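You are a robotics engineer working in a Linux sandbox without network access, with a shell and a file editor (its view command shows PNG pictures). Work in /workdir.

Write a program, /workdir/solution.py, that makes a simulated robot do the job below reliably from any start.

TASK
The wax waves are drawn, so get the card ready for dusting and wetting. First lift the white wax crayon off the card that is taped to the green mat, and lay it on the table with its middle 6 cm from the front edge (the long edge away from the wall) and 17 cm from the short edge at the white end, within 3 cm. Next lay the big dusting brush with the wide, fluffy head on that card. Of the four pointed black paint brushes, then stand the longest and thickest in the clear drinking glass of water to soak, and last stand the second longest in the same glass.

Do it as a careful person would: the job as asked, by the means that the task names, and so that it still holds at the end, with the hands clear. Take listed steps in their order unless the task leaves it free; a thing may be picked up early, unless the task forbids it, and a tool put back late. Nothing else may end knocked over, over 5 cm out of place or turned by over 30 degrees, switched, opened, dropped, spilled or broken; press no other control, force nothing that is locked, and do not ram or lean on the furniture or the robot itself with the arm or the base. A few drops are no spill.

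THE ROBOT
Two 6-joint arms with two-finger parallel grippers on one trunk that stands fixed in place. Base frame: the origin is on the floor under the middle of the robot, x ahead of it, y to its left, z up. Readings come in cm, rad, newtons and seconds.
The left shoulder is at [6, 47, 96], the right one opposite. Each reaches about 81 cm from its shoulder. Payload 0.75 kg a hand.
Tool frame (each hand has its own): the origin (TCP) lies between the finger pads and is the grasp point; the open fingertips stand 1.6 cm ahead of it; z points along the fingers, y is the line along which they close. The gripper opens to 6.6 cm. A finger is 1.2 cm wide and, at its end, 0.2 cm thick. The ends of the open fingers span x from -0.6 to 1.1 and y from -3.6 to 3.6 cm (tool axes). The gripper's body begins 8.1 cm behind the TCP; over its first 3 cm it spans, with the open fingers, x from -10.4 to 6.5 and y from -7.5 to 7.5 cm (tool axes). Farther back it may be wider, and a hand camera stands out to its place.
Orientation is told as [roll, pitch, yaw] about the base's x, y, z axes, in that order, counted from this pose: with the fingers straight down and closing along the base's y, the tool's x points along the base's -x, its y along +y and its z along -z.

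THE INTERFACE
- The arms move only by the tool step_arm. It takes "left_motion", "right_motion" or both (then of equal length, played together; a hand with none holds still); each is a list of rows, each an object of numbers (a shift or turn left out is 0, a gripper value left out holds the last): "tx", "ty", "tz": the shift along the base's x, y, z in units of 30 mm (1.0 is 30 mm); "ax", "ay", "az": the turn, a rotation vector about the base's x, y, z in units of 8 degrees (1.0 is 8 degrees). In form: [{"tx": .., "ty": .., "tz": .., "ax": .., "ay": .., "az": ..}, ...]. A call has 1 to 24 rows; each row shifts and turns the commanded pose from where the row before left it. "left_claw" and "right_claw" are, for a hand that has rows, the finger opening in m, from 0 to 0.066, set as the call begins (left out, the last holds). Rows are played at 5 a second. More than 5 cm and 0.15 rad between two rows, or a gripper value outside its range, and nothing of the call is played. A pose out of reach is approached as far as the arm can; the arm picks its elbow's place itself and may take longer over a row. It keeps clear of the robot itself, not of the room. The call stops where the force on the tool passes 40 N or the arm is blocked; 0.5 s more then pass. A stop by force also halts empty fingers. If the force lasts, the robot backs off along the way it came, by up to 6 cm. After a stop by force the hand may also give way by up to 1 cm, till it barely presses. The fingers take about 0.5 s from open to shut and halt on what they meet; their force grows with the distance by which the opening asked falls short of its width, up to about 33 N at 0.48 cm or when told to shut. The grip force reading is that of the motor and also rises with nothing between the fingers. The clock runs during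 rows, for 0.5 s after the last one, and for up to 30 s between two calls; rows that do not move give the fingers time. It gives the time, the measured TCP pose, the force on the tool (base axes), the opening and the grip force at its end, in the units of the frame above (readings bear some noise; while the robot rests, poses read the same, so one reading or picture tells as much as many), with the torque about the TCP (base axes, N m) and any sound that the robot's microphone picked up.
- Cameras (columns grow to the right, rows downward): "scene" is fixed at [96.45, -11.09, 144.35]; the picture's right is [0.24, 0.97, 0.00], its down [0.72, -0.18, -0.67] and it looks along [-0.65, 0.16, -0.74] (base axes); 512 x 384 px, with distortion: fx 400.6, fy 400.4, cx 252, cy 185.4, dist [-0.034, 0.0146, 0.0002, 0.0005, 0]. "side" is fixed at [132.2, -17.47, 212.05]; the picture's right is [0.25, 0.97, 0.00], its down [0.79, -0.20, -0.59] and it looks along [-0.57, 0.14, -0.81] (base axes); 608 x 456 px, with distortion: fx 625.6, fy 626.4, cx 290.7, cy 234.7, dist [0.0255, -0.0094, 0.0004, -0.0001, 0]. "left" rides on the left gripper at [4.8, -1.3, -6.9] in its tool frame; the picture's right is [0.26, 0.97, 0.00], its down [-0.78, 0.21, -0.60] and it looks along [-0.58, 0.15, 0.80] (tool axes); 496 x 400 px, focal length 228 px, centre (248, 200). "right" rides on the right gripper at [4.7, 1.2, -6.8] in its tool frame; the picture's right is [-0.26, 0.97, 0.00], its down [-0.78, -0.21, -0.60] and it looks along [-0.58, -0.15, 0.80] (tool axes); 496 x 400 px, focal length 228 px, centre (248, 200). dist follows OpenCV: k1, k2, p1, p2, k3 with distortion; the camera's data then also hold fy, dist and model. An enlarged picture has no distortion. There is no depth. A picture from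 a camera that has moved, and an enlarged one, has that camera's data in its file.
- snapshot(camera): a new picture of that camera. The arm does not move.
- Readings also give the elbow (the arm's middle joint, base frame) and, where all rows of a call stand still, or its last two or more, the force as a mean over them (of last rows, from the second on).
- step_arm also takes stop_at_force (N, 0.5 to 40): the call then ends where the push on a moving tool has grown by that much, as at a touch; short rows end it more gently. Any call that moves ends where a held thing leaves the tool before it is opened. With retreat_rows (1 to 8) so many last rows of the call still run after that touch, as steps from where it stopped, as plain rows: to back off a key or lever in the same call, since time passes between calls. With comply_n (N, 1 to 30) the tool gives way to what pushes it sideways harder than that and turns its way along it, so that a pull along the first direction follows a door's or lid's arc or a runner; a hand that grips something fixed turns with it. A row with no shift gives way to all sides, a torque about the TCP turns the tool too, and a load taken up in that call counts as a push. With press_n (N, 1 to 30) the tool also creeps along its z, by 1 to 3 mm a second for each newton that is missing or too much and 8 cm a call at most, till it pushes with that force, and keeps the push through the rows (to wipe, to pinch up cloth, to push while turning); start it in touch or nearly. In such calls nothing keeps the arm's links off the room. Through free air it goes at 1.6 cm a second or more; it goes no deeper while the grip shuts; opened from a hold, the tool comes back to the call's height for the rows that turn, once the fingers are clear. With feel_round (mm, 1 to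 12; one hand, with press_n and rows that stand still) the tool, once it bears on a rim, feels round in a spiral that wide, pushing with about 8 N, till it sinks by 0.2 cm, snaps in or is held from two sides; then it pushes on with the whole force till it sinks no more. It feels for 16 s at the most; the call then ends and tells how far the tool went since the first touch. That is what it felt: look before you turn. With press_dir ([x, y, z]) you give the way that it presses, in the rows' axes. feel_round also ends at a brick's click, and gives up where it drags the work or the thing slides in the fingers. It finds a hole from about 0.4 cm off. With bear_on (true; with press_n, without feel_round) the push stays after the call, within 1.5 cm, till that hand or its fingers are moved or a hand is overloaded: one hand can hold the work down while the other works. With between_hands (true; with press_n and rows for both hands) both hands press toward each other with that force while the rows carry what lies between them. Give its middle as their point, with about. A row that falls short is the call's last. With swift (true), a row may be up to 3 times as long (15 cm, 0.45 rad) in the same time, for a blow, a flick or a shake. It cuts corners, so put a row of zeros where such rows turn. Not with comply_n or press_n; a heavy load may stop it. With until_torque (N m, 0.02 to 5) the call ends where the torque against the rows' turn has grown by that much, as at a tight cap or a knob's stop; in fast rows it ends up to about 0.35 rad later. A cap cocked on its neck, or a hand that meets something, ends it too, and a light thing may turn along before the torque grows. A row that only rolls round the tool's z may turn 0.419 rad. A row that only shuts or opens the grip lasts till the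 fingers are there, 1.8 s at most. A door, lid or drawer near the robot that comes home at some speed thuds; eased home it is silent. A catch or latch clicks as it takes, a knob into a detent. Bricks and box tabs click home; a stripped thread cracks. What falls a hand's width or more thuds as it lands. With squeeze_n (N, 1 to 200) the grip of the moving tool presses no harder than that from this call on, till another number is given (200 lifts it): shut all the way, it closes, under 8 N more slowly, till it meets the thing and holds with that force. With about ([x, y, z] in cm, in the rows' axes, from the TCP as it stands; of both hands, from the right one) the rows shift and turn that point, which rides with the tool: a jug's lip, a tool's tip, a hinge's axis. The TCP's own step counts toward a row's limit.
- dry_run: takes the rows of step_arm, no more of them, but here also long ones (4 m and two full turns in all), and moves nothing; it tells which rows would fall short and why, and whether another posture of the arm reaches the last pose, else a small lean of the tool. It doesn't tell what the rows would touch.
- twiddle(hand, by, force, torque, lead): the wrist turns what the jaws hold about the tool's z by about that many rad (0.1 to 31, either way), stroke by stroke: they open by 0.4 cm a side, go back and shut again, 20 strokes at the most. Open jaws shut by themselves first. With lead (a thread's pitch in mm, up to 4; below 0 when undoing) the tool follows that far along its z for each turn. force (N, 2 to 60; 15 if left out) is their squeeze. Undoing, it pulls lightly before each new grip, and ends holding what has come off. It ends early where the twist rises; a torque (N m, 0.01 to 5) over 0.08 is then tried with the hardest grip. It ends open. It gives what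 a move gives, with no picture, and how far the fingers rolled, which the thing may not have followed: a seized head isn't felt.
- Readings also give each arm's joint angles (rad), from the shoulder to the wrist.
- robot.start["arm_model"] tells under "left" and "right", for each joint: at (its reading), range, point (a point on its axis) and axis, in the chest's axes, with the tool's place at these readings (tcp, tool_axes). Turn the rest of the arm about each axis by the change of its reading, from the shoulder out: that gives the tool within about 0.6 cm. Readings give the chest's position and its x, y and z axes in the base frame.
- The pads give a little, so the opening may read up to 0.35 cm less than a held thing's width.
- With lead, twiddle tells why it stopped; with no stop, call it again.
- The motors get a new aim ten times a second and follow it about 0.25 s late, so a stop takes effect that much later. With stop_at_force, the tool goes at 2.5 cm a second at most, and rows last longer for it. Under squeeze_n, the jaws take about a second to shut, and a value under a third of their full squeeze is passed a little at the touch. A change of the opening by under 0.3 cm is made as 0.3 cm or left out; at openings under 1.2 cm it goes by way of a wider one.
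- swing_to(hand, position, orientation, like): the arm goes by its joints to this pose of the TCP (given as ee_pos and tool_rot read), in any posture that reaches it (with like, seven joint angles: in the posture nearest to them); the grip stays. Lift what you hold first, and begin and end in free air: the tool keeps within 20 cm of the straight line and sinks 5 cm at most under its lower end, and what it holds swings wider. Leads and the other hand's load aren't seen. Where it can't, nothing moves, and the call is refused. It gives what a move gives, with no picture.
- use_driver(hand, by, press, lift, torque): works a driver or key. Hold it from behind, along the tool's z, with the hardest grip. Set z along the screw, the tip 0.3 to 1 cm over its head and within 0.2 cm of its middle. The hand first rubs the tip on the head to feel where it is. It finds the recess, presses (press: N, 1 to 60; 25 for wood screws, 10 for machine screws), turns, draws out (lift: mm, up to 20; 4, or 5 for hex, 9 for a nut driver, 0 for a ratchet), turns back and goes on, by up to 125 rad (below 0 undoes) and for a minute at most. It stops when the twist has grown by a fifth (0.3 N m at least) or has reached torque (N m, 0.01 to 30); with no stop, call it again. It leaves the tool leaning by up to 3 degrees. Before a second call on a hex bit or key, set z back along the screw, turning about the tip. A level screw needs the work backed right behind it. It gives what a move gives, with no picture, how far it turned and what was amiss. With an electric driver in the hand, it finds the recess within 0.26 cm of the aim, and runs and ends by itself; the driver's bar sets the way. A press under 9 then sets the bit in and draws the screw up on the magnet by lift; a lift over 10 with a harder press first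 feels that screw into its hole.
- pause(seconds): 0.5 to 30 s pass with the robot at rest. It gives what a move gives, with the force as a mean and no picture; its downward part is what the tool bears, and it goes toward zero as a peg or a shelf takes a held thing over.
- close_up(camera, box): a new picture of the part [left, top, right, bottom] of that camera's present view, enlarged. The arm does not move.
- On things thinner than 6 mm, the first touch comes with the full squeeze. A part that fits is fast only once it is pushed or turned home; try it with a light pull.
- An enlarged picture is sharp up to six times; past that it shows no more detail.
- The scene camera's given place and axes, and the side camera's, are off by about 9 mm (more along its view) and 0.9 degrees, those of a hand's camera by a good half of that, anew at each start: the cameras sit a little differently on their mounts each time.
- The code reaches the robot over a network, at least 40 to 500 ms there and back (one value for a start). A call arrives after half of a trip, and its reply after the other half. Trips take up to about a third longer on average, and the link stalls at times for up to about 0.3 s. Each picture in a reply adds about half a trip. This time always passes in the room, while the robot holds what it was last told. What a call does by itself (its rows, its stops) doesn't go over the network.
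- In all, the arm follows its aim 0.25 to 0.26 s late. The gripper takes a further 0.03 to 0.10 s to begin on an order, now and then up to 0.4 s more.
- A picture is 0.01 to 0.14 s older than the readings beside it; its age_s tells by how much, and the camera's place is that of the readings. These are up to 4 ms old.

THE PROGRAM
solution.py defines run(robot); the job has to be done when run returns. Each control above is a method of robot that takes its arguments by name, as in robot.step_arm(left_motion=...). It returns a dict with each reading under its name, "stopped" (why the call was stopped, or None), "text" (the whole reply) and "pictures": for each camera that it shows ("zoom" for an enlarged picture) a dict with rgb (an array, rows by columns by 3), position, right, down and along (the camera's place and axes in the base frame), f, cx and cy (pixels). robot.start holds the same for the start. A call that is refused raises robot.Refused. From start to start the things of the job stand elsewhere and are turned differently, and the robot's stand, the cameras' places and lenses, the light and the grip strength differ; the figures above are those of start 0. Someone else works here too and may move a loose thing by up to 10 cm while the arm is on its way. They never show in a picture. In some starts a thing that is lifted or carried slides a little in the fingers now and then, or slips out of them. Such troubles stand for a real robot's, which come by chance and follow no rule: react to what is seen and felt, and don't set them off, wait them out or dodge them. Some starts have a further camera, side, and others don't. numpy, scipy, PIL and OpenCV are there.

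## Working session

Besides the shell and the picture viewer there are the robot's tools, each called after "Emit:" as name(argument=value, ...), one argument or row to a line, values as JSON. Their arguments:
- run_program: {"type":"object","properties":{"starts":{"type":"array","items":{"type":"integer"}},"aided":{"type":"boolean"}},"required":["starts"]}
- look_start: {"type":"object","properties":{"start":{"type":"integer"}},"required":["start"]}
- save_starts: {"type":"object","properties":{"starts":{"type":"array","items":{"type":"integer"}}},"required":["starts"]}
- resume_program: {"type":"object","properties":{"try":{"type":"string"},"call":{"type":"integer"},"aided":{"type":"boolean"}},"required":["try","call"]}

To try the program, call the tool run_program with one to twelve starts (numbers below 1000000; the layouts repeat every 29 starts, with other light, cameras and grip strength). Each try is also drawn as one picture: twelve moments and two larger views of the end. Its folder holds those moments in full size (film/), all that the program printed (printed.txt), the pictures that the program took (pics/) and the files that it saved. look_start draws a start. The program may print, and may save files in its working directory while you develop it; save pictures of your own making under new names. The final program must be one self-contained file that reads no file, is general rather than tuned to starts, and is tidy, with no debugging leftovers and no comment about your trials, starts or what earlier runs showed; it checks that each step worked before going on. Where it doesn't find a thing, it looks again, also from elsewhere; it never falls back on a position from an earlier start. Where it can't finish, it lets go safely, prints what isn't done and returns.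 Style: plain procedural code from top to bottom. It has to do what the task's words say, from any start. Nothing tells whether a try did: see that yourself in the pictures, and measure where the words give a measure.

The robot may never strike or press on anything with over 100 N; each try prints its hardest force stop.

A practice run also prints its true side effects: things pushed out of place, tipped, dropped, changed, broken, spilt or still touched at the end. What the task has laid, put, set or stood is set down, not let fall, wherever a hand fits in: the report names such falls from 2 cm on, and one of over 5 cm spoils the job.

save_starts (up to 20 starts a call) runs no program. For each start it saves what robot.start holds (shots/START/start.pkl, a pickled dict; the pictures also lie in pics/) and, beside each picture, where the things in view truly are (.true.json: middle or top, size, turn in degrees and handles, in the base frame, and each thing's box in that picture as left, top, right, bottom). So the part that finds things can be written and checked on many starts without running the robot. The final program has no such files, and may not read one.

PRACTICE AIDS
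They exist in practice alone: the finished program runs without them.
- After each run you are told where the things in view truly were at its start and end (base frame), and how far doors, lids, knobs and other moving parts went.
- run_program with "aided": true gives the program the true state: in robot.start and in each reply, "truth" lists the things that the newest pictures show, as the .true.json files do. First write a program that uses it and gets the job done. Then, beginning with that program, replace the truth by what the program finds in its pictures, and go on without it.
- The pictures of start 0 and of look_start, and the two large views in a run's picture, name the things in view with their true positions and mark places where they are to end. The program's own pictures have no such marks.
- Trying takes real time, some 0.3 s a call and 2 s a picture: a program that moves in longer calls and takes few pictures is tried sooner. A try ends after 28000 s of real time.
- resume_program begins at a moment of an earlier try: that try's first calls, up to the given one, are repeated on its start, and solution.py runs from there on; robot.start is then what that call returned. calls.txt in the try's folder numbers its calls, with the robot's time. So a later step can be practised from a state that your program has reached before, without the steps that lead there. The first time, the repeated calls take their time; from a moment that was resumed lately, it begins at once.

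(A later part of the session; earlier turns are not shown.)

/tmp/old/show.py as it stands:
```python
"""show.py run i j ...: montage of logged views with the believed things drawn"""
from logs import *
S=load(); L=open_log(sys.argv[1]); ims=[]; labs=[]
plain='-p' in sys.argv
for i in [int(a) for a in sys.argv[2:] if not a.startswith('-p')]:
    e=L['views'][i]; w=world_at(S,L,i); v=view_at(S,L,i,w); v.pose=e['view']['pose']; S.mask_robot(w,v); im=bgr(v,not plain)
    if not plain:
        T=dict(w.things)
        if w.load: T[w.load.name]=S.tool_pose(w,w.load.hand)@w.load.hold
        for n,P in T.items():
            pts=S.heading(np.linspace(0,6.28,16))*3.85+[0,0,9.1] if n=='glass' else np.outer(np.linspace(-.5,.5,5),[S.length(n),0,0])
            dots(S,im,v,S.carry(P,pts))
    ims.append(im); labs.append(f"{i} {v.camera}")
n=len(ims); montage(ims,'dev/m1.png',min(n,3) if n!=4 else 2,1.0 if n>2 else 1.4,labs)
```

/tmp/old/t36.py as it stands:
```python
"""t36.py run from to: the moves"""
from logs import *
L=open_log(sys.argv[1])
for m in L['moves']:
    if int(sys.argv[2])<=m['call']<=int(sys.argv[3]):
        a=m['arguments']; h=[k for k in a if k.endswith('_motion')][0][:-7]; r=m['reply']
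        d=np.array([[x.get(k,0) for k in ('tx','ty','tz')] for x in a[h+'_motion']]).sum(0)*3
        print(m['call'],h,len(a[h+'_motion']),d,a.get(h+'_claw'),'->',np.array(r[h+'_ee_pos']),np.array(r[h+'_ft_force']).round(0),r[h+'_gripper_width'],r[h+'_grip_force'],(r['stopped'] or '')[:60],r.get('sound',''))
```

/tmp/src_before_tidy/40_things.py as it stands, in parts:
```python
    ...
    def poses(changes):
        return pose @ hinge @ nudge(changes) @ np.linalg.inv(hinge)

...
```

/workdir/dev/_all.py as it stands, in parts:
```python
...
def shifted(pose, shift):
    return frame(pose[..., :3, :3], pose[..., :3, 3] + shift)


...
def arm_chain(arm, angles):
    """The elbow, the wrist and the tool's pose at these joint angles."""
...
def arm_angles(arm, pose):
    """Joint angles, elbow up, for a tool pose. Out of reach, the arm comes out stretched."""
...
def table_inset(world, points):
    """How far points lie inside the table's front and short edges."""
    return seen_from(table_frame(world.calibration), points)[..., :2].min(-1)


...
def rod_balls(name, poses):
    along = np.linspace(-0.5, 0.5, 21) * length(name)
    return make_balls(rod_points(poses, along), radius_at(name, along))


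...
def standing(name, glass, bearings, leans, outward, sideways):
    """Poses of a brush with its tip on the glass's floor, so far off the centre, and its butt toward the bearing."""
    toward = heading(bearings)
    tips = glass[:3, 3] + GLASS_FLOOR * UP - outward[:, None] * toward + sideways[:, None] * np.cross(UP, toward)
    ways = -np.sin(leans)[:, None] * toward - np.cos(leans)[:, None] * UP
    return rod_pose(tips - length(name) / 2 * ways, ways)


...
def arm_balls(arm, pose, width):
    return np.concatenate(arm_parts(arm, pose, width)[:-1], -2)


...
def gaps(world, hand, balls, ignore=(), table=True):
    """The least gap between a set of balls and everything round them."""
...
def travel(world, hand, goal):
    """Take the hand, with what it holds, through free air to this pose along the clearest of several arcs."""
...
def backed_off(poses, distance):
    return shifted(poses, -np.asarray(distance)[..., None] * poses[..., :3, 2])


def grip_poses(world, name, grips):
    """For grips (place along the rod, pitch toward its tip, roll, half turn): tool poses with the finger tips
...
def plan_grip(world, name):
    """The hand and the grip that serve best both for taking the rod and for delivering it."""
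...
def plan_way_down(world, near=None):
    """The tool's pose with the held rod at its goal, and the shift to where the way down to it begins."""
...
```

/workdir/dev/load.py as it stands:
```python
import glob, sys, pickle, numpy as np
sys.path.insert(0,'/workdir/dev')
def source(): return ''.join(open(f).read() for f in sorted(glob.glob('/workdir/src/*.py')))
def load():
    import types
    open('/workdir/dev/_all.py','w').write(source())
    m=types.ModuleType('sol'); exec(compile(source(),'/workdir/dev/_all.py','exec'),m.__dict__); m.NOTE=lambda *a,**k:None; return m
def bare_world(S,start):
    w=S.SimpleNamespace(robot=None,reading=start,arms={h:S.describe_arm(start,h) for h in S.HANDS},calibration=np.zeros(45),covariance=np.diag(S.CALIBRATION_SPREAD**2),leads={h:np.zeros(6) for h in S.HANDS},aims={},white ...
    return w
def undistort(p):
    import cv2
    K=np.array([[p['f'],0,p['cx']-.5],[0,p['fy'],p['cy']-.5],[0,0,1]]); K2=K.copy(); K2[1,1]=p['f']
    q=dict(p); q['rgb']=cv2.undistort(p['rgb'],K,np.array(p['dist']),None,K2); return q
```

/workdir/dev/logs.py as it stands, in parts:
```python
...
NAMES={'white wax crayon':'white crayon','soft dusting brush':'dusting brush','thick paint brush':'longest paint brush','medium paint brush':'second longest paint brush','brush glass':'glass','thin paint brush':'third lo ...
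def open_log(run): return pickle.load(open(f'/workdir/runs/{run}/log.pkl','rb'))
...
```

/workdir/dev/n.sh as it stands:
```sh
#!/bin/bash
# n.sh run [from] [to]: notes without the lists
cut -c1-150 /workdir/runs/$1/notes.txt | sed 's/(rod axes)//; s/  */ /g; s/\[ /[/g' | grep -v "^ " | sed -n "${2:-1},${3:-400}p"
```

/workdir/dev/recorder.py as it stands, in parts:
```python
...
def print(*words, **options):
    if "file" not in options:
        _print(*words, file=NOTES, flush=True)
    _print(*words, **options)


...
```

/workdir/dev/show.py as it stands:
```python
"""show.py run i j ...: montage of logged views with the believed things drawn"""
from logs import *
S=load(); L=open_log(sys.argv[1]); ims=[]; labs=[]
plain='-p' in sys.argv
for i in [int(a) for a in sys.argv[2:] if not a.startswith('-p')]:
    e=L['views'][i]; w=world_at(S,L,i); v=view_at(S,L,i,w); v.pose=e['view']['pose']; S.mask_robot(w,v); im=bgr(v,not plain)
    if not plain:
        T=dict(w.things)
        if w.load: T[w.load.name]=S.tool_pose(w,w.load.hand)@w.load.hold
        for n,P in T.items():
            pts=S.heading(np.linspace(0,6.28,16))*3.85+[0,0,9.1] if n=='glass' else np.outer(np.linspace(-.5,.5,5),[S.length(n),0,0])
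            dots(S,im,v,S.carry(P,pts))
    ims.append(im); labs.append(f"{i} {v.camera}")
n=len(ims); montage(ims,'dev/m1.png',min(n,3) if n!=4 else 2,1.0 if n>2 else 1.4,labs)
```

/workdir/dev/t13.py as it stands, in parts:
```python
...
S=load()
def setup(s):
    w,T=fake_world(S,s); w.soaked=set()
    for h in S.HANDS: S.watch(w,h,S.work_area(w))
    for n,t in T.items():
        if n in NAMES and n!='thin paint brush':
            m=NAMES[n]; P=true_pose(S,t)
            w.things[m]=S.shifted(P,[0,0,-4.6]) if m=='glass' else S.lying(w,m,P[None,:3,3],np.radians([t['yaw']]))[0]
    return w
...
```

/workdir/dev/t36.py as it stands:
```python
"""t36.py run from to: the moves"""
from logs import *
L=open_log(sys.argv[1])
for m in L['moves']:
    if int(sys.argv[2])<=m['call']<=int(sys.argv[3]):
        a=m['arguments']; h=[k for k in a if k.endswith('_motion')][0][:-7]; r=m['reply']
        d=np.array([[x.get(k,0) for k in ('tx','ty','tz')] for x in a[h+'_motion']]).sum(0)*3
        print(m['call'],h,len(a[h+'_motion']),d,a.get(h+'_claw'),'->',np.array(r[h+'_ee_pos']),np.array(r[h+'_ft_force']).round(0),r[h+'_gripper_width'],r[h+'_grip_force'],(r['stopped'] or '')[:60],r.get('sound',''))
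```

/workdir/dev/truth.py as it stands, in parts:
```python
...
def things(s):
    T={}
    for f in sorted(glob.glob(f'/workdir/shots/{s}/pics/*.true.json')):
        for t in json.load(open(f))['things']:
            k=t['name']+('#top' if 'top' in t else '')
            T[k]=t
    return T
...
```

Emit:
run_program(
  starts=[30,33,36,51],
  aided=true,
)

```text
start 30: the program ran to its end; ended at 307 s after 143 calls; force stops 0; side effects: wax crayon was dropped, not set down; white wax crayon was let fall 19 cm into its place; picture: runs/022_start30/film.png
truly, at the start (base frame, cm): white wax crayon middle [60.6, -7.0, 76.7], turned 124.0 degrees; front of the craft table top [85.2, -35.0, 76.0], turned -45.0 degrees; soft dusting brush middle [50.4, -2.5, 77.0], turned 49.0 degrees; watercolour card middle [62.0, -7.1, 76.2], turned -45.0 degrees; thick paint brush middle [54.9, 14.9, 76.6], turned 136.0 degrees; brush glass top [41.7, 10.6, 77.2], turned -39.0 degrees; medium paint brush middle [44.2, 2.9, 76.4], turned 44.0 degrees; brush glass middle [41.7, 10.6, 80.6], turned -39.0 degrees; left-edge tape strip middle [58.3, -3.2, 76.3], turned -135.0 degrees; flat greeting card middle [64.3, 19.1, 76.0], turned -48.0 degrees; bottom-edge tape strip middle [57.1, -12.0, 76.2], turned -45.0 degrees; small craft mat middle [62.2, -7.0, 76.1], turned -45.0 degrees
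truly, at the end (base frame, cm): white wax crayon middle [69.0, -5.6, 76.7], turned -82.0 degrees; front of the craft table top [85.2, -35.0, 76.0], turned -45.0 degrees; soft dusting brush middle [50.4, -2.5, 77.0], turned 49.0 degrees; watercolour card middle [62.0, -7.1, 76.2], turned -45.0 degrees; thick paint brush middle [54.9, 14.9, 76.6], turned 136.0 degrees; brush glass top [41.7, 10.6, 77.2], turned -39.0 degrees; medium paint brush middle [44.2, 2.9, 76.4], turned 44.0 degrees; wiping cloth middle [41.8, 67.0, 88.3], its own corners [[27.4, 67.3, 88.3], [41.0, 53.0, 88.3], [55.5, 66.5, 88.4], [41.9, 80.9, 88.3]], 100% lying open; brush glass middle [41.7, 10.6, 80.6], turned -39.0 degrees
   call 50 STOPPED stopped in row 9 (right hand): the held thing left the tool; the commanded pose is now the measured one
Trying again, as the right hand was stopped (stopped in row 9 (right hand): the held thing left the tool; the commanded pose is now the measured one).
Trying again, as no hand can take the white crayon to its place.
Trying again, as no hand can take the white crayon to its place.
Trying again, as no hand can take the white crayon to its place.
Trying again, as no hand can take the white crayon to its place.
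Trying again, as no hand can take the white crayon to its place.
The white crayon was not found.
Not done: lay the white crayon near the table's front edge.
Not done: lay the dusting brush on the card.
Not done: stand the longest paint brush in the glass.
Not done: stand the second longest paint brush in the glass.
cpu 66.3 pictures 74 MB 463

start 33: the program ran to its end; ended at 347 s after 186 calls; force stops 0; side effects: none; picture: runs/022_start33/film.png
truly, at the start (base frame, cm): white wax crayon middle [37.9, -17.8, 76.7], turned 79.0 degrees; front of the craft table top [35.5, -55.0, 76.0], turned -90.0 degrees; soft dusting brush middle [34.0, -9.1, 77.0], turned -4.0 degrees; watercolour card middle [38.8, -18.9, 76.2], turned -90.0 degrees; thick paint brush middle [48.0, 2.9, 76.6], turned -90.0 degrees; brush glass top [33.6, 15.7, 77.2], turned -80.0 degrees; medium paint brush middle [33.7, 0.5, 76.4], turned -174.0 degrees; brush glass middle [33.6, 15.7, 80.6], turned -80.0 degrees; right-edge tape strip middle [38.9, -24.4, 76.3], turned -180.0 degrees; small craft mat middle [39.0, -19.0, 76.1], turned -90.0 degrees; top-edge tape strip middle [45.7, -18.9, 76.2], turned -90.0 degrees; bottom-edge tape strip middle [31.8, -18.9, 76.2], turned -90.0 degrees; left-edge tape strip middle [39.0, -13.5, 76.3], turned 180.0 degrees; fine paint brush middle [62.2, -32.7, 76.3], turned 4.0 degrees; practice card middle [61.0, -16.0, 76.0], turned -86.0 degrees; thin paint brush middle [64.2, -33.5, 76.4], turned 7.0 degrees
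truly, at the end (base frame, cm): white wax crayon middle [28.8, 4.1, 76.4], turned 0.0 degrees; soft dusting brush middle [38.0, -18.7, 77.2], turned -1.0 degrees; watercolour card middle [39.7, -18.8, 76.2], turned -90.0 degrees; thick paint brush middle [36.2, 18.3, 86.2], turned -139.0 degrees; brush glass top [33.6, 15.7, 77.2], turned -80.0 degrees; medium paint brush middle [36.4, 16.9, 85.2], turned -143.0 degrees; right-edge tape strip middle [39.8, -24.3, 76.3], turned -179.0 degrees; bottom-edge tape strip middle [32.7, -18.7, 76.2], turned -90.0 degrees; small craft mat middle [39.9, -18.9, 76.1], turned -90.0 degrees; brush glass middle [33.6, 15.7, 80.6], turned -80.0 degrees; left-edge tape strip middle [39.8, -13.3, 76.3], turned 180.0 degrees; top-edge tape strip middle [46.6, -18.8, 76.2], turned -90.0 degrees
Done: lay the white crayon near the table's front edge.
Done: lay the dusting brush on the card.
Done: stand the longest paint brush in the glass.
Done: stand the second longest paint brush in the glass.
cpu 31.7 pictures 76 MB 487

start 36: the program ran to its end; ended at 360 s after 195 calls; force stops 0; side effects: none; picture: runs/022_start36/film.png
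truly, at the start (base frame, cm): white wax crayon middle [37.9, -17.8, 76.7], turned 79.0 degrees; front of the craft table top [35.5, -55.0, 76.0], turned -90.0 degrees; soft dusting brush middle [34.0, -6.0, 77.0], turned 0.0 degrees; watercolour card middle [38.8, -18.9, 76.2], turned -90.0 degrees; thick paint brush middle [48.0, 2.9, 76.6], turned -90.0 degrees; brush glass top [40.8, 13.8, 77.2], turned -178.0 degrees; medium paint brush middle [29.3, 9.9, 76.4], turned -121.0 degrees; brush glass middle [40.8, 13.8, 80.6], turned -178.0 degrees; bottom-edge tape strip middle [31.8, -18.9, 76.2], turned -90.0 degrees; left-edge tape strip middle [39.0, -13.5, 76.3], turned 180.0 degrees; small craft mat middle [39.0, -19.0, 76.1], turned -90.0 degrees; right-edge tape strip middle [38.9, -24.4, 76.3], turned -180.0 degrees; top-edge tape strip middle [45.7, -18.9, 76.2], turned -90.0 degrees; practice card middle [61.0, -16.0, 76.0], turned -86.0 degrees; flat greeting card middle [59.0, -2.0, 76.0], turned -93.0 degrees
truly, at the end (base frame, cm): white wax crayon middle [29.3, 3.0, 76.4], turned 60.0 degrees; front of the craft table top [35.5, -55.0, 76.0], turned -90.0 degrees; soft dusting brush middle [37.7, -18.9, 77.2], turned 1.0 degrees; watercolour card middle [39.0, -19.0, 76.2], turned -90.0 degrees; thick paint brush middle [44.3, 14.9, 86.2], turned -165.0 degrees; brush glass top [40.8, 13.8, 77.2], turned -178.0 degrees; medium paint brush middle [38.1, 12.2, 85.3], turned 50.0 degrees; bottom-edge tape strip middle [32.0, -19.0, 76.2], turned -90.0 degrees; right-edge tape strip middle [39.1, -24.5, 76.3], turned -179.0 degrees; brush glass middle [40.8, 13.8, 80.6], turned -178.0 degrees; small craft mat middle [39.2, -19.1, 76.1], turned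 -90.0 degrees
Trying again, as something has moved while the hand was on its way.
Done: lay the white crayon near the table's front edge.
Done: lay the dusting brush on the card.
Done: stand the longest paint brush in the glass.
Done: stand the second longest paint brush in the glass.
cpu 37.8 pictures 85 MB 367

start 51: the program ran to its end; ended at 319 s after 194 calls; force stops 0; side effects: none; picture: runs/022_start51/film.png
truly, at the start (base frame, cm): white wax crayon middle [37.9, -17.8, 76.7], turned 79.0 degrees; front of the craft table top [35.5, -55.0, 76.0], turned -90.0 degrees; soft dusting brush middle [34.0, -6.0, 77.0], turned 0.0 degrees; watercolour card middle [38.8, -18.9, 76.2], turned -90.0 degrees; thick paint brush middle [49.4, 3.9, 76.6], turned -87.0 degrees; brush glass top [30.5, 14.5, 77.2], turned -122.0 degrees; medium paint brush middle [43.1, 7.6, 76.4], turned -83.0 degrees; brush glass middle [30.5, 14.5, 80.6], turned -122.0 degrees; bottom-edge tape strip middle [31.8, -18.9, 76.2], turned -90.0 degrees; small craft mat middle [39.0, -19.0, 76.1], turned -90.0 degrees; left-edge tape strip middle [39.0, -13.5, 76.3], turned 180.0 degrees; right-edge tape strip middle [38.9, -24.4, 76.3], turned -180.0 degrees; top-edge tape strip middle [45.7, -18.9, 76.2], turned -90.0 degrees; flat greeting card middle [59.0, -2.0, 76.0], turned -93.0 degrees; practice card middle [61.0, -16.0, 76.0], turned -86.0 degrees
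truly, at the end (base frame, cm): white wax crayon middle [28.4, 3.0, 76.4], turned -41.0 degrees; front of the craft table top [35.5, -55.0, 76.0], turned -90.0 degrees; soft dusting brush middle [40.7, -18.7, 77.2], turned 180.0 degrees; watercolour card middle [38.7, -18.8, 76.2], turned -90.0 degrees; thick paint brush middle [26.9, 13.7, 86.2], turned 17.0 degrees; brush glass top [30.5, 14.5, 77.2], turned -122.0 degrees; medium paint brush middle [33.6, 13.5, 85.3], turned 138.0 degrees; brush glass middle [30.5, 14.5, 80.6], turned -122.0 degrees; bottom-edge tape strip middle [31.8, -18.7, 76.2], turned -90.0 degrees; right-edge tape strip middle [38.8, -24.2, 76.3], turned -180.0 degrees; small craft mat middle [38.9, -18.9, 76.1], turned -90.0 degrees
Trying again, as something has moved while the hand was on its way.
Done: lay the white crayon near the table's front edge.
Done: lay the dusting brush on the card.
Done: stand the longest paint brush in the glass.
Done: stand the second longest paint brush in the glass.
cpu 36.2 pictures 82 MB 424
```

```bash
cd /workdir && export OPENBLAS_NUM_THREADS=1; dev/n.sh 022_start30 | head -60; python dev/t36.py 022_start30 36 56; python - <<'EOF'
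import sys; sys.path.insert(0,'dev')
from logs import *
L=open_log('022_start30')
for m in L['moves']:
    if m['call'] in (49,50):
        print(m['reply']['text'][:1500]); a=m['arguments']['right_motion']
        print(np.array([[x.get(k,0)*(3 if k[0]=='t' else 8) for k in ('tx','ty','tz','ax','ay','az')] for x in a]).round(1))
EOF
```

```text
[6 v2 15s] calibrate left 36 48 1.22
[31 v12 74s] search scene glass q 0.95 shown 1.00 err [-0.25 -0.04 0. ]
[32 v13 74s] search scene dusting brush q 0.99 shown 1.00 err [-0.1 -0.18 0.01] yaw 49.3/49.0 pitch 2.9/3
[33 v14 74s] search scene longest paint q 0.74 shown 1.00 err [0.08 -0.12 -0.05] yaw 136.2/136.0 pitch -0.0/0
[34 v15 74s] search scene second longest q 0.94 shown 1.00 err [-0.15 -0.1 0.02] yaw 43.9/44.0 pitch 0.6/1
[35 v16 74s] search scene white crayon q 0.97 shown 1.00 err [-0.66 -0.27 -0.08] yaw 123.3/124.0 pitch 0.0/0
[35 v16 74s] round set()
[35 v16 74s] plan white crayon right -1.0 [10. -26. 0.] 8.38
[39 v18 88s] own white crayon q 0.79 shown 1.00 err [-0.53 0.13 -0.08] yaw 124.2/124.0 pitch 0.0/0
[48 v20 99s] shut right off [0.2 0.16 0.26] 0.73 0.8 23.0
Trying again, as the right hand was stopped (stopped in row 9 (right hand): the held thing left the tool; the commanded pose is now the measured one).
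[55 v23 110s] search scene white crayon none
[55 v23 110s] search left white crayon none
[55 v23 110s] search right white crayon none
[58 v25 116s] search scene white crayon none
[58 v25 116s] search left white crayon none
[62 v27 125s] search scene white crayon none
[62 v27 125s] search right white crayon none
[66 v29 136s] search scene white crayon none
[66 v29 136s] search left white crayon none
[71 v31 150s] search scene white crayon none
[71 v31 150s] search left white crayon none
[75 v33 159s] search scene white crayon none
[76 v34 159s] search left white crayon q 0.58 shown 1.00 err [21.15 -16.57 -0.28] yaw 61.1/-82.0 pitch 0.0/180
[77 v34 164s] round set()
Trying again, as no hand can take the white crayon to its place.
[81 v37 166s] search scene white crayon none
[81 v37 166s] search left white crayon none
[81 v37 166s] search right white crayon none
[84 v39 173s] search scene white crayon none
[84 v39 173s] search left white crayon none
[88 v41 182s] search scene white crayon none
[88 v41 182s] search right white crayon none
[92 v43 191s] search scene white crayon none
[92 v43 191s] search left white crayon none
[97 v45 206s] search scene white crayon none
[97 v45 206s] search left white crayon none
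[103 v47 230s] round set()
Trying again, as no hand can take the white crayon to its place.
[107 v50 231s] follow right white crayon q 0.52 shown 1.00 err [20.98 -16.42 -0.28] yaw 60.9/-82.0 pitch -0.0/180
[107 v50 231s] search scene white crayon none
[107 v50 231s] search left white crayon none
[108 v51 231s] refused right white crayon q 0.51 shown 1.00 err [17.98 -3.79 -0.28] yaw 40.0/-82.0 pitch -0.0/180
[109 v52 231s] refused right white crayon q 0.48 shown 1.00 err [22.06 -15.38 -0.28] yaw 57.8/-82.0 pitch 0.0/180
[109 v52 231s] search right white crayon none
[109 v52 231s] round set()
Trying again, as no hand can take the white crayon to its place.
[112 v55 231s] follow right white crayon q 0.34 shown 1.00 err [22.52 -15.33 -0.28] yaw 57.0/-82.0 pitch -0.0/180
[112 v55 231s] search scene white crayon none
[112 v55 231s] search left white crayon none
[112 v55 231s] search right white crayon none
[112 v55 231s] round set()
Trying again, as no hand can take the white crayon to its place.
[115 v58 231s] follow right white crayon q 0.39 shown 1.00 err [22.51 -15.18 -0.28] yaw 56.7/-82.0 pitch -0.0/180
[115 v58 231s] search scene white crayon none
[115 v58 231s] search left white crayon none
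[116 v59 231s] refused right white crayon q 0.35 shown 1.00 err [-21.57 3.79 -0.28] yaw -139.1/-82.0 pitch -0.0/180
[117 v60 231s] refused right white crayon q 0.42 shown 1.00 err [22.03 -15.41 -0.28] yaw 57.9/-82.0 pitch 0.0/180
[117 v60 231s] search right white crayon none
[117 v60 231s] round set()
36 right 24 [ 25.27  23.9  -27.86] None -> [ 58.28 -12.78  83.42] [-21. -12.   3.] 6.6 0.0  
37 right 3 [ 0.17  2.23 -1.62] None -> [ 58.58 -10.59  81.83] [-22. -14.   3.] 6.6 0.1  
40 right 1 [0 0 0] 0.023 -> [ 58.69 -10.5   81.85] [-0. -0.  3.] 2.24 0.0  
41 right 4 [ 0.65  0.86 -0.86] None -> [59.32 -9.81 80.94] [-23. -16.   4.] 2.24 0.1  
42 right 4 [ 0.63  0.9  -1.93] None -> [59.95 -9.   78.88] [-25. -16.   4.] 2.24 0.0  
45 right 4 [ 0.36  0.79 -0.78] None -> [60.36 -8.15 78.05] [-28. -18.   4.] 2.24 0.0  
46 right 3 [ 0.3  -0.17 -0.83] None -> [60.66 -7.93 78.  ] [-27. -17.   7.] 2.24 0.0  
47 right 3 [0 0 0] 0.013500000000000002 -> [60.65 -7.93 77.82] [-8. -5.  6.] 1.32 0.1  
48 right 3 [0 0 0] 0.0 -> [60.62 -7.98 77.72] [-25. -16.   6.] 0.73 23.0  
49 right 10 [-1.6  -2.48  7.66] None -> [ 58.79 -10.4   82.66] [25. 16. -6.] 0.73 22.9  
50 right 24 [-17.01   9.33  30.48] None -> [ 59.38  -8.97 102.67] [-2. -0. -1.] 0.03 0.1 stopped in row 9 (right hand): the held thing left the tool; 
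51 right 16 [-35.33 -25.2   11.17] None -> [ 24.18 -34.   115.28] [2. 5. 9.] 0.03 0.1  
52 right 1 [0 0 0] 0.066 -> [ 24.17 -34.02 115.27] [ 4.  1. 10.] 6.57 0.2  
56 left 13 [  5.61 -20.68  -6.48] None -> [37.64 13.74 97.4 ] [-10.  10.  -4.] 6.6 0.0  
clock: 101.9
left_ee_pos: [32.02, 34.19, 103.9]
left_tool_rot: [0.972, 0.766, -2.679]
left_ft_force: [-2.3, 0.0, 2.8]
left_wrist_torque: [0.03, -0.03, 0.07]
left_gripper_width: 6.6
left_grip_force: 0.1
left_joint angles: [0.131, -0.771, 0.0, 2.67, 1.297, 0.506, 2.354]
left_elbow: [-10.5, 49.19, 121.7]
right_ee_pos: [58.79, -10.4, 82.66]
right_tool_rot: [-0.447, -0.091, 2.304]
right_ft_force: [25.4, 15.7, -6.3]
right_wrist_torque: [0.22, -0.25, -0.12]
right_gripper_width: 0.73
right_grip_force: 22.9
right_joint angles: [0.559, 0.913, 0.0, 0.965, 0.208, 0.846, -1.831]
right_elbow: [29.2, -32.49, 109.7]
right joints allow a turn about the tool's z of: [4.887, -1.222]
chest position: [-0.01, -0.01, 95.98]
chest axes: [[1.0, 0.0, 0.0], [0.0, 1.0, 0.0], [0.0, 0.0, 1.0]]
[[ 0.1  0.   0.5  0.2 -0.3  0. ]
 [ 0.1  0.   1.1  0.3 -0.5  0. ]
 [-0.2 -0.3  1.   0.1 -0.2  0. ]
 [-0.3 -0.4  0.9 -0.   0.   0. ]
 [-0.3 -0.4  0.9 -0.   0.   0. ]
 [-0.3 -0.4  0.9 -0.   0.   0. ]
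 [-0.4 -0.4  0.9 -0.2  0.3  0.1]
 [-0.3 -0.4  0.9 -0.   0.   0. ]
 [-0.1 -0.2  0.5 -0.   0.  -0. ]
 [ 0.   0.   0.   0.   0.   0. ]]
clock: 105.0
left_ee_pos: [31.99, 34.19, 103.85]
left_tool_rot: [0.967, 0.764, -2.683]
left_ft_force: [-2.1, -3.1, -3.7]
left_wrist_torque: [-0.04, -0.13, 0.36]
left_gripper_width: 6.6
left_grip_force: 0.0
left_joint angles: [0.131, -0.771, 0.0, 2.67, 1.288, 0.506, 2.361]
left_elbow: [-10.5, 49.19, 121.7]
right_ee_pos: [59.38, -8.97, 102.67]
right_tool_rot: [-0.73, -0.078, 2.279]
right_ft_force: [-1.7, -0.2, -1.2]
right_wrist_torque: [-0.06, -0.1, -0.05]
right_gripper_width: 0.03
right_grip_force: 0.1
right_joint angles: [0.574, 0.628, 0.0, 0.916, 0.19, 0.883, -1.742]
right_elbow: [24.9, -34.8, 116.82]
right joints allow a turn about the tool's z of: [4.712, -1.222]
chest position: [-0.01, -0.01, 95.98]
chest axes: [[1.0, 0.0, 0.0], [0.0, 1.0, 0.0], [0.0, 0.0, 1.0]]
heard: thud
stopped in row 9 (right hand): the held thing left the tool; the commanded pose is now the measured one
[[ 0.2  0.2  1.2  0.6 -0.9 -0. ]
 [ 0.3  0.3  2.5  1.2 -1.8 -0. ]
 [ 0.2  0.2  2.5  1.2 -1.8 -0. ]
 [ 0.1  0.2  2.5  1.2 -1.8 -0.1]
 [ 0.   0.1  2.5  1.2 -1.7 -0.2]
 [-0.1  0.1  2.5  1.3 -1.6 -0.3]
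 [-0.2  0.1  2.5  1.4 -1.5 -0.5]
 [-0.4  0.1  2.5  1.6 -1.2 -0.7]
 [-0.5  0.1  2.4  1.8 -1.  -0.9]
 [-0.6  0.1  2.4  2.  -0.7 -1.1]
 [-0.8  0.1  2.4  2.3 -0.3 -1.4]
 [-1.   0.2  2.3  2.7  0.2 -1.7]
 [-1.2  0.2  2.2  3.1  0.9 -2.1]
 [-1.4  0.3  2.   3.6  1.7 -2.5]
 [-1.6  0.5  1.8  4.2  2.8 -3.1]
 [-1.6  0.5  1.3  4.1  3.5 -3.2]
 [-1.5  0.6  0.8  3.8  3.9 -3.1]
 [-1.3  0.6  0.4  3.5  4.2 -3.1]
 [-1.2  0.7  0.   3.1  4.5 -3.1]
 [-1.1  0.7 -0.3  2.8  4.6 -3.2]
 [-0.9  0.9 -1.   2.1  5.  -3.2]
 [-0.5  1.  -2.1  0.7  4.9 -2.8]
 [-0.9  0.9 -1.3  1.5  4.9 -3.6]
 [-0.9  0.9 -1.5  1.1  5.  -3.7]]
```

View /workdir/runs/022_start30/film.png

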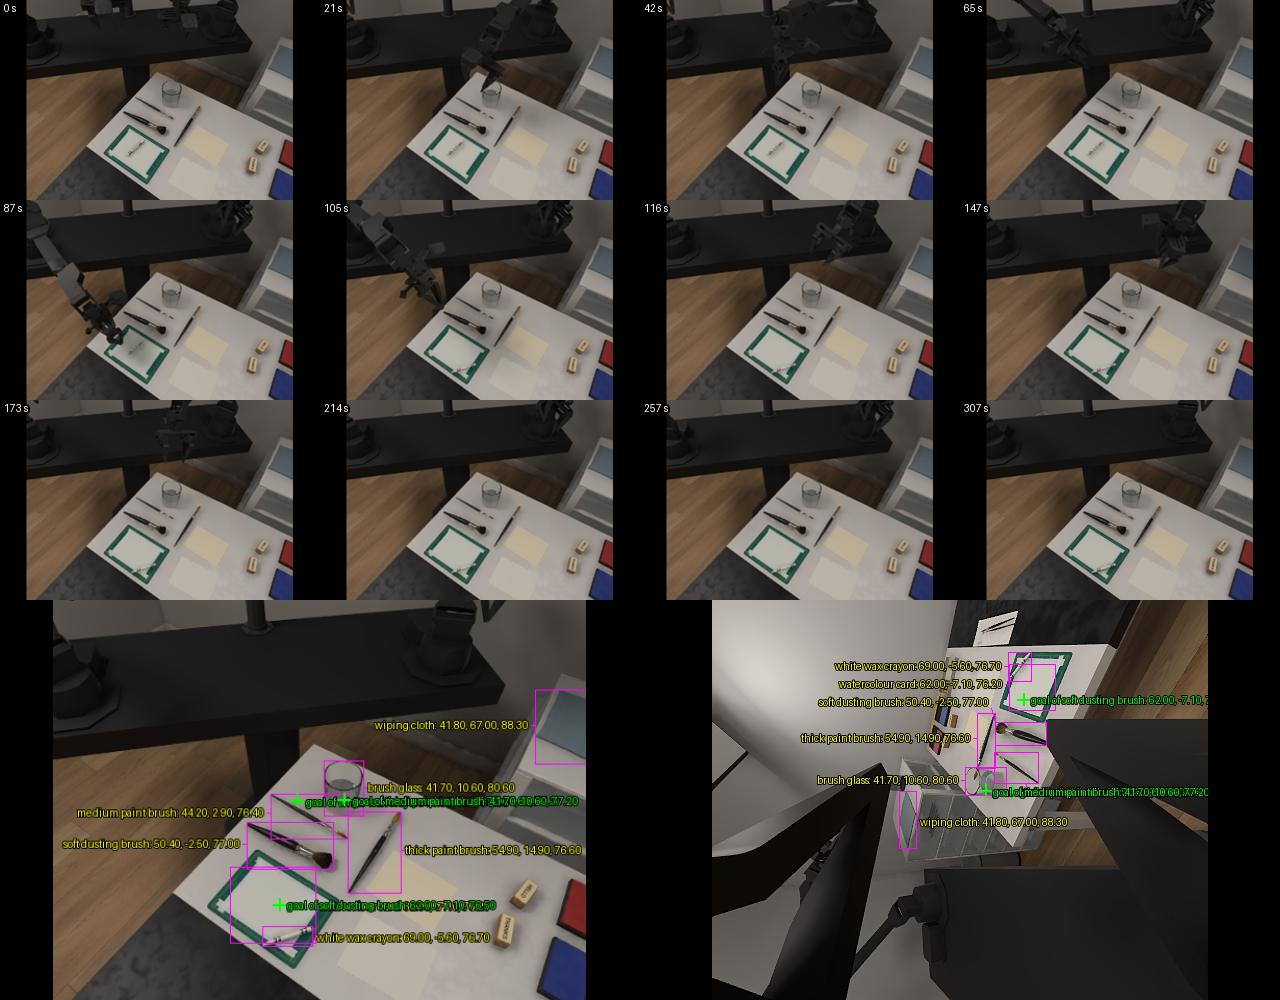

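```bash
cd /workdir && export OPENBLAS_NUM_THREADS=1; cat > dev/t45.py <<'EOF'
"""carry heights with the planner"""
from t13 import *
paths=[]
S.follow=lambda w,h,p,pace: paths.append((h,p))
def put(w,h,P,width):
    arm=w.arms[h]; r=dict(w.reading); r[h+'_ee_pos']=P[:3,3]; r[h+'_tool_rot']=Rot.from_matrix(P[:3,:3]@np.diag([-1.,1,-1])).as_euler('xyz')
    q=np.zeros(7); q[arm.joints]=S.arm_angles(arm,P)*arm.signs; r[h+'_joint angles']=q; r[h+'_gripper_width']=width; w.reading=r
real=load()
for s in range(int(sys.argv[1]),int(sys.argv[2])):
    S.follow=real.follow; w=setup(s); S.follow=lambda w,h,p,pace: paths.append((h,p)); out=f'{s:2d}'; parked=dict(w.reading)
    for n in (S.CRAYON,S.DUSTER,S.THICK,S.MEDIUM):
        w.reading=parked; o=S.plan_grip(w,n); P,H=np.concatenate(S.grip_poses(w,n,o.grip[None])); arm=w.arms[o.hand]
        w.load=S.SimpleNamespace(hand=o.hand,name=n,hold=H,origin=w.things.pop(n)); put(w,o.hand,S.backed_off(P,S.HOVER),.8)
        D,sh=S.plan_way_down(w); S.travel(w,o.hand,S.shifted(D,sh)); poses=S.arm_chain(arm,paths[-1][1])[2]; rb=S.rod_balls(n,poses@H)
        z=(rb[...,2]-rb[...,3]).min(-1)-76; g=S.gaps(w,o.hand,np.concatenate([S.arm_balls(arm,poses,.8),rb],-2)); ins=S.table_inset(w,(poses@H)[:,:3,3]).min()
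        out+=' | %s z %4.1f %4.1f %4.1f gap %4.1f in %4.1f'%(o.hand[0],z[0],z.max(),z[-1],g.min(),ins)
        rod=D@H; w.load=None
        if n in (S.THICK,S.MEDIUM): b=np.arctan2(-rod[1,0],-rod[0,0]); rod=S.standing(n,w.things['glass'],*np.array([[b],[.68],[2.9],[0]]))[0]
        w.things[n]=rod
    print(out,flush=True)
a=w.arms['left']; print(a.upper,a.fore,a.hand,a.crank,a.ranges,a.shoulder)
EOF
python dev/t45.py 0 15 > dev/o1.txt & python dev/t45.py 15 29 > dev/o2.txt; wait; head -15 dev/o1.txt; cat dev/o2.txt
python - <<'EOF'
import sys; sys.path.insert(0,'dev')
from logs import *
import glob,os
for d in sorted(glob.glob('runs/01[2-9]*')+glob.glob('runs/0[2-9]*')):
    if not os.path.exists(d+'/log.pkl'): continue
    L=open_log(d[5:]); last={}
    for i,e in enumerate(L['views']):
        for k,t in e['truth'].items():
            if k not in NAMES and k!='small craft mat': continue
            c=np.array(t['centre'])
            if k in last and np.linalg.norm(c-last[k][0])>1.5 and not (e['load'] and NAMES.get(k)==e['load'].name) and not last[k][2]: print(d,i,k,last[k][0],last[k][1],'->',c,t['yaw'],'d',(c-last[k][0])[:2])
            last[k]=(c,t['yaw'],bool(e['load'] and NAMES.get(k)==e['load'].name))
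EOF
```

```text
 0 | r z  6.0  6.0  5.0 gap  3.7 in  6.5 | r z  5.9  5.9  5.1 gap  5.1 in  9.5 | l z  6.4 14.0 11.4 gap  2.0 in  0.6 | r z  6.1 18.8 11.4 gap  2.0 in  6.6
 1 | r z  6.0 40.3  5.0 gap  1.6 in  6.0 | r z  5.9  5.9  5.1 gap  5.1 in  9.3 | l z  6.4 13.9 11.4 gap  2.0 in 12.7 | r z  6.0 17.4 11.4 gap  2.0 in  8.5
 2 | r z  6.6  6.6  5.0 gap  3.9 in  4.7 | r z  6.3  6.3  5.1 gap  3.7 in 10.6 | l z  6.0 14.1 11.4 gap  2.0 in -1.7 | l z  6.5 22.7 11.4 gap  2.0 in  4.1
 3 | r z  6.0  6.0  5.0 gap  3.7 in  6.5 | r z  5.9  5.9  5.1 gap  5.1 in  9.5 | l z  6.4 14.1 11.4 gap  2.0 in  3.7 | l z  6.3 21.1 11.4 gap  2.0 in  3.1
 4 | r z  6.6  6.6  5.0 gap  4.1 in  6.3 | r z  6.4  6.4  5.1 gap  5.1 in 11.7 | l z  6.0 20.1 11.4 gap  2.0 in  0.1 | l z  6.4 26.4 11.4 gap  2.0 in  6.5
 5 | r z  6.6  6.6  5.0 gap  3.6 in  6.5 | r z  6.4  6.4  5.1 gap  4.2 in 10.3 | l z  6.4 25.9 11.4 gap  1.8 in  5.3 | l z  6.4 15.8 11.4 gap  2.0 in  5.5
 6 | r z  6.6  6.6  5.0 gap  3.9 in  6.5 | r z  6.3  6.3  5.1 gap  3.7 in 10.6 | l z  6.3 16.5 11.4 gap  2.0 in  2.4 | l z  6.4 17.2 11.4 gap  2.0 in  2.7
 7 | r z  6.6  6.6  5.0 gap  3.9 in  6.7 | r z  6.3  6.3  5.1 gap  3.7 in 10.6 | l z  6.4 15.1 11.4 gap  2.0 in  4.6 | l z  6.5 16.4 11.4 gap  2.0 in  7.3
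 8 | r z  6.6  6.6  5.0 gap  3.8 in  5.2 | r z  6.3  6.3  5.1 gap  3.7 in 10.6 | l z  6.1 14.1 11.4 gap  2.0 in  3.1 | l z  6.3 19.0 11.4 gap  2.0 in  2.1
 9 | r z  6.7  6.7  5.0 gap  3.7 in  6.0 | r z  6.3  6.3  5.1 gap  4.3 in  7.8 | l z  6.3 16.8 11.4 gap  2.0 in -0.2 | l z  6.3 16.1 11.4 gap  2.0 in  0.8
10 | r z  6.0  6.0  5.0 gap  3.7 in  6.0 | r z  5.9  5.9  5.1 gap  5.1 in  9.5 | l z  6.4 13.9 11.4 gap  2.0 in  4.7 | l z  6.4 17.1 11.4 gap  2.0 in  3.6
11 | r z  6.7  6.7  5.0 gap  3.6 in  6.0 | r z  6.4  6.4  5.1 gap  3.0 in  9.2 | l z  6.3 34.6 11.4 gap  1.2 in  4.2 | l z  6.4 14.6 11.4 gap  2.0 in  4.7
12 | r z  6.0  8.5  5.0 gap  4.9 in  6.0 | r z  5.9  5.9  5.1 gap  5.1 in  9.5 | l z  6.4 16.2 11.4 gap  2.0 in  2.3 | r z  6.1 21.8 11.4 gap  2.0 in  1.4
13 | r z  6.6  6.6  5.0 gap  4.0 in  6.5 | r z  6.3  6.3  5.1 gap  4.0 in  8.8 | l z  6.3 16.5 11.4 gap  2.0 in  1.9 | l z  6.4 14.4 11.4 gap  2.0 in  8.7
14 | r z  6.6  6.6  5.0 gap  3.1 in  6.5 | r z  6.4  6.4  5.1 gap  4.8 in 12.1 | l z  6.1 16.5 11.4 gap  2.0 in  7.3 | r z  6.3 15.1 11.4 gap  2.0 in  8.6
15 | r z  6.0  8.4  5.0 gap  5.0 in  6.3 | r z  5.9  5.9  5.1 gap  5.1 in  9.5 | l z  6.4 14.9 11.4 gap  2.0 in  2.0 | l z  6.4 22.3 11.4 gap  2.0 in  1.4
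16 | r z  6.0  8.0  5.0 gap  2.4 in  5.3 | r z  5.5  5.5  5.1 gap  5.1 in 10.7 | l z  6.4 14.0 11.4 gap  2.0 in  3.3 | r z  6.0 15.3 11.4 gap  2.0 in  7.6
17 | r z  6.7  6.7  5.0 gap  3.6 in  6.0 | r z  6.4 14.1  5.1 gap  2.1 in  8.3 | l z  6.3 20.6 11.4 gap  2.0 in  2.6 | l z  6.3 16.3 11.4 gap  2.0 in  8.1
18 | r z  6.0  8.4  5.0 gap  3.7 in  6.0 | r z  5.9  5.9  5.1 gap  5.1 in  9.5 | l z  6.4 16.2 11.4 gap  2.0 in  9.3 | r z  5.7 23.8 11.4 gap  2.0 in 11.0
19 | r z  6.0  8.4  5.0 gap  5.0 in  6.3 | r z  5.9  5.9  5.1 gap  5.1 in  8.2 | l z  6.4 14.0 11.4 gap  2.0 in  7.6 | r z  6.1 16.4 11.4 gap  2.0 in  5.3
20 | r z  6.6  8.8  5.0 gap  4.6 in  6.3 | r z  6.4 14.4  5.1 gap  2.5 in  8.7 | l z  6.1 18.4 11.4 gap  2.0 in  2.0 | l z  6.4 16.9 11.4 gap  2.0 in  7.0
21 | r z  6.0  6.0  5.0 gap  3.7 in  6.0 | r z  5.9  5.9  5.1 gap  5.1 in  9.3 | l z  6.4 13.8 11.4 gap  2.0 in  1.9 | l z  6.4 14.8 11.4 gap  2.0 in  3.4
22 | r z  6.7  6.7  5.0 gap  3.8 in  6.0 | r z  6.3  6.3  5.1 gap  3.7 in 10.6 | l z  6.0 18.3 11.4 gap  2.0 in  2.7 | l z  6.5 20.1 11.4 gap  2.0 in  3.5
23 | r z  6.0  7.6  5.0 gap  4.3 in  6.7 | r z  5.4  5.4  5.1 gap  5.1 in  9.7 | l z  6.5 17.4 11.4 gap  2.0 in  3.7 | r z  6.0 20.7 11.4 gap  2.0 in  7.5
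24 | r z  6.6  8.6  5.0 gap  4.8 in  6.0 | r z  6.4 18.7  5.1 gap  1.2 in  7.4 | l z  6.0 20.3 11.4 gap  2.0 in -1.0 | l z  6.5 25.3 11.4 gap  1.2 in  7.3
25 | r z  6.7  6.7  5.0 gap  3.6 in  6.7 | r z  6.3  6.3  5.1 gap  3.7 in 10.6 | l z  6.0 19.6 11.4 gap  2.0 in -2.4 | l z  6.3 25.4 11.4 gap  1.5 in -2.1
26 | r z  6.6  6.6  5.0 gap  3.9 in  6.5 | r z  6.3  6.3  5.1 gap  3.7 in 10.6 | l z  6.1 18.9 11.4 gap  2.0 in  1.4 | l z  6.4 14.3 11.4 gap  2.0 in  5.0
27 | r z  6.6  8.9  5.0 gap  5.0 in  6.0 | r z  6.4 24.3  5.1 gap  0.7 in  6.8 | r z  6.0 14.9 11.4 gap  2.0 in  0.8 | r z  6.4 17.9 11.4 gap  2.0 in  5.0
28 | r z  6.0  8.7  5.0 gap  4.1 in  6.0 | r z  5.4  5.4  5.1 gap  5.1 in 12.0 | l z  6.3 18.3 11.4 gap  2.0 in  6.2 | r z  6.1 17.6 11.4 gap  2.0 in  5.3
30.582405072197965 29.995442987227246 19.971206773753057 0.19599996953584184 [[-3.05  3.05]
 [-1.82  1.22]
 [ 0.2   3.11]
 [-3.05  3.05]
 [-1.83  2.2 ]
 [-3.05  3.05]] [ 6. 47. 96.]
runs/012_start1 63 medium paint brush [44.2  2.9 76.4] 44.0 -> [49.2 -1.3 76.4] 41.0 d [ 5.  -4.2]
runs/012_start3 33 thick paint brush [53.1 14.8 76.6] -45.0 -> [51.7 16.7 76.6] -45.0 d [-1.4  1.9]
runs/012_start3 34 thick paint brush [51.7 16.7 76.6] -45.0 -> [49.4 19.7 76.6] -46.0 d [-2.3  3. ]
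runs/016_start6 38 thick paint brush [48.   2.9 76.6] -90.0 -> [50.   8.2 76.6] -91.0 d [2.  5.3]
runs/019_start20 50 thick paint brush [48.9  5.8 76.6] -94.0 -> [48.8  7.6 76.6] -95.0 d [-0.1  1.8]
runs/019_start21 38 thick paint brush [53.1 14.8 76.6] -45.0 -> [48.8 17.2 76.6] -44.0 d [-4.3  2.4]
runs/019_start21 39 thick paint brush [48.8 17.2 76.6] -44.0 -> [47.  18.1 76.6] -43.0 d [-1.8  0.9]
runs/020_start19 38 thick paint brush [53.1 14.8 76.6] -45.0 -> [50.  19.5 76.6] -46.0 d [-3.1  4.7]
runs/020_start19 39 thick paint brush [50.  19.5 76.6] -46.0 -> [49.1 20.8 76.6] -46.0 d [-0.9  1.3]
runs/022_start30 20 white wax crayon [60.6 -7.  76.7] 124.0 -> [69.  -5.6 76.7] -82.0 d [8.4 1.4]
runs/022_start36 41 thick paint brush [48.   2.9 76.6] -90.0 -> [50.2  8.7 76.6] -92.0 d [2.2 5.8]
runs/022_start51 39 thick paint brush [49.4  3.9 76.6] -87.0 -> [49.4 10.  76.6] -87.0 d [0.  6.1]
```

```bash
cd /workdir && export OPENBLAS_NUM_THREADS=1; python dev/show.py 022_start30 20 22 26 32 33 49; cat dev/t33.py dev/t34.py
```

```text
"""cache the crayon views, with true pose and the candidates' poses"""
from crayons import *
S=load(); out=[]; n=S.CRAYON
for lab,w,v,T in crayon_views(S,('012_start0','012_start1','012_start3','012_start4','011_start2','015_start7','010_start22'),starts=range(0,40,2),step=3):
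    P=S.lying(w,n,T[n][None,:3,3],S.yaw_of(T[n])[None])[0]
    c=S.lying_candidates(w,v,n)
    out.append(dict(lab=lab+v.camera[0],P=P,cal=w.calibration,pose=v.pose,focal=v.focal,centre=v.centre,ch=v.channels[...,[3,5]].astype(np.float16),png=cv2.imencode('.jpg',v.rgb[...,::-1].astype(np.uint8))[1]))
pickle.dump(out,open('/tmp/crayon.pkl','wb')); print(len(out))
"""crayon score: true against best false"""
from logs import *
import time
S=load(); n=S.CRAYON
if len(sys.argv)>1: exec(open(sys.argv[1]).read(),S.__dict__)
D=pickle.load(open('/tmp/crayon.pkl','rb')); R=[]; t0=time.time()
def strip(v,P,e):
    ac=S.unit(np.cross(P[:3,0],P[:3,3]-v.pose[:3,3]))
    a,b=np.meshgrid(np.arange(-5.5,5.5,.04),np.arange(-1.4,1.4,.04)); pts=P[:3,3]+a[...,None]*P[:3,0]+b[...,None]*ac
    im=cv2.imdecode(e['png'],1); return np.clip(im[S.pixel_index(v,S.project(v,pts))]*1.3,0,255).astype(np.uint8)
for e in [e for e in D if not e['lab'].startswith('01022')]:
    ch=np.zeros(e['ch'].shape[:2]+(6,),np.float32); ch[...,3]=e['ch'][...,0]; ch[...,5]=e['ch'][...,1]
    v=S.SimpleNamespace(pose=e['pose'],focal=e['focal'],centre=e['centre'],channels=ch,hidden=np.isnan(ch[...,3]))
    w=S.SimpleNamespace(calibration=e['cal'],things={})
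    f=S.follow_lying(w,v,n,e['P']); res=v.focal/np.linalg.norm(e['P'][:3,3]-v.pose[:3,3])
    err=(f.pose-e['P'])[:3,3]@e['P'][:3,:3]; dy=np.degrees(np.arcsin(np.sin(S.yaw_of(f.pose)-S.yaw_of(e['P']))))
    poses=S.lying_candidates(w,v,n); fq=-1; fp=e['P']; found=-1
    if len(poses):
        poses=poses[np.argsort(-S.rod_evidence(v,n,poses,16,0.6)[0])[:800]]
        for g in S.best_fits(v,n,poses):
            if np.linalg.norm((g.pose-e['P'])[:2,3])>2:
                if g.quality>fq and g.shown>.6: fq,fp=g.quality,g.pose
            else: found=g.quality
    R.append((f.quality,f.shown,fq,err[0],err[1],dy,res,found,e['lab'],strip(v,f.pose,e),strip(v,fp,e)))
A=np.array([r[:8] for r in R]); ok=A[:,1]>.5
print('n',ok.sum(),'time',time.time()-t0)
print('true q',np.percentile(A[ok,0],[0,2,5,10,25,50]),' found',np.percentile(A[ok,7],[0,2,5,10,25,50]))
print('false q',np.percentile(A[:,2],[50,75,90,95,98,100]))
for lab,m in (('far',ok&(A[:,6]<10)),('near',ok&(A[:,6]>=10))):
    print(lab,m.sum(),'q',np.percentile(A[m,0],[0,5,25]),'along',np.percentile(np.abs(A[m,3]),[5,50,95,100]),'across',np.percentile(np.abs(A[m,4]),[50,95,100]),'yaw',np.percentile(np.abs(A[m,5]),[50,95,100]))
lo=sorted([r for r in R if r[1]>.5],key=lambda r:r[0])[:20]; hi=sorted(R,key=lambda r:-r[2])[:20]
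montage([r[9] for r in lo]+[r[10] for r in hi],'dev/m1.png',5,1,['T %s %.2f r%.0f'%(r[8],r[0],r[6]) for r in lo]+['F %s %.2f r%.0f'%(r[8],r[2],r[6]) for r in hi])
```

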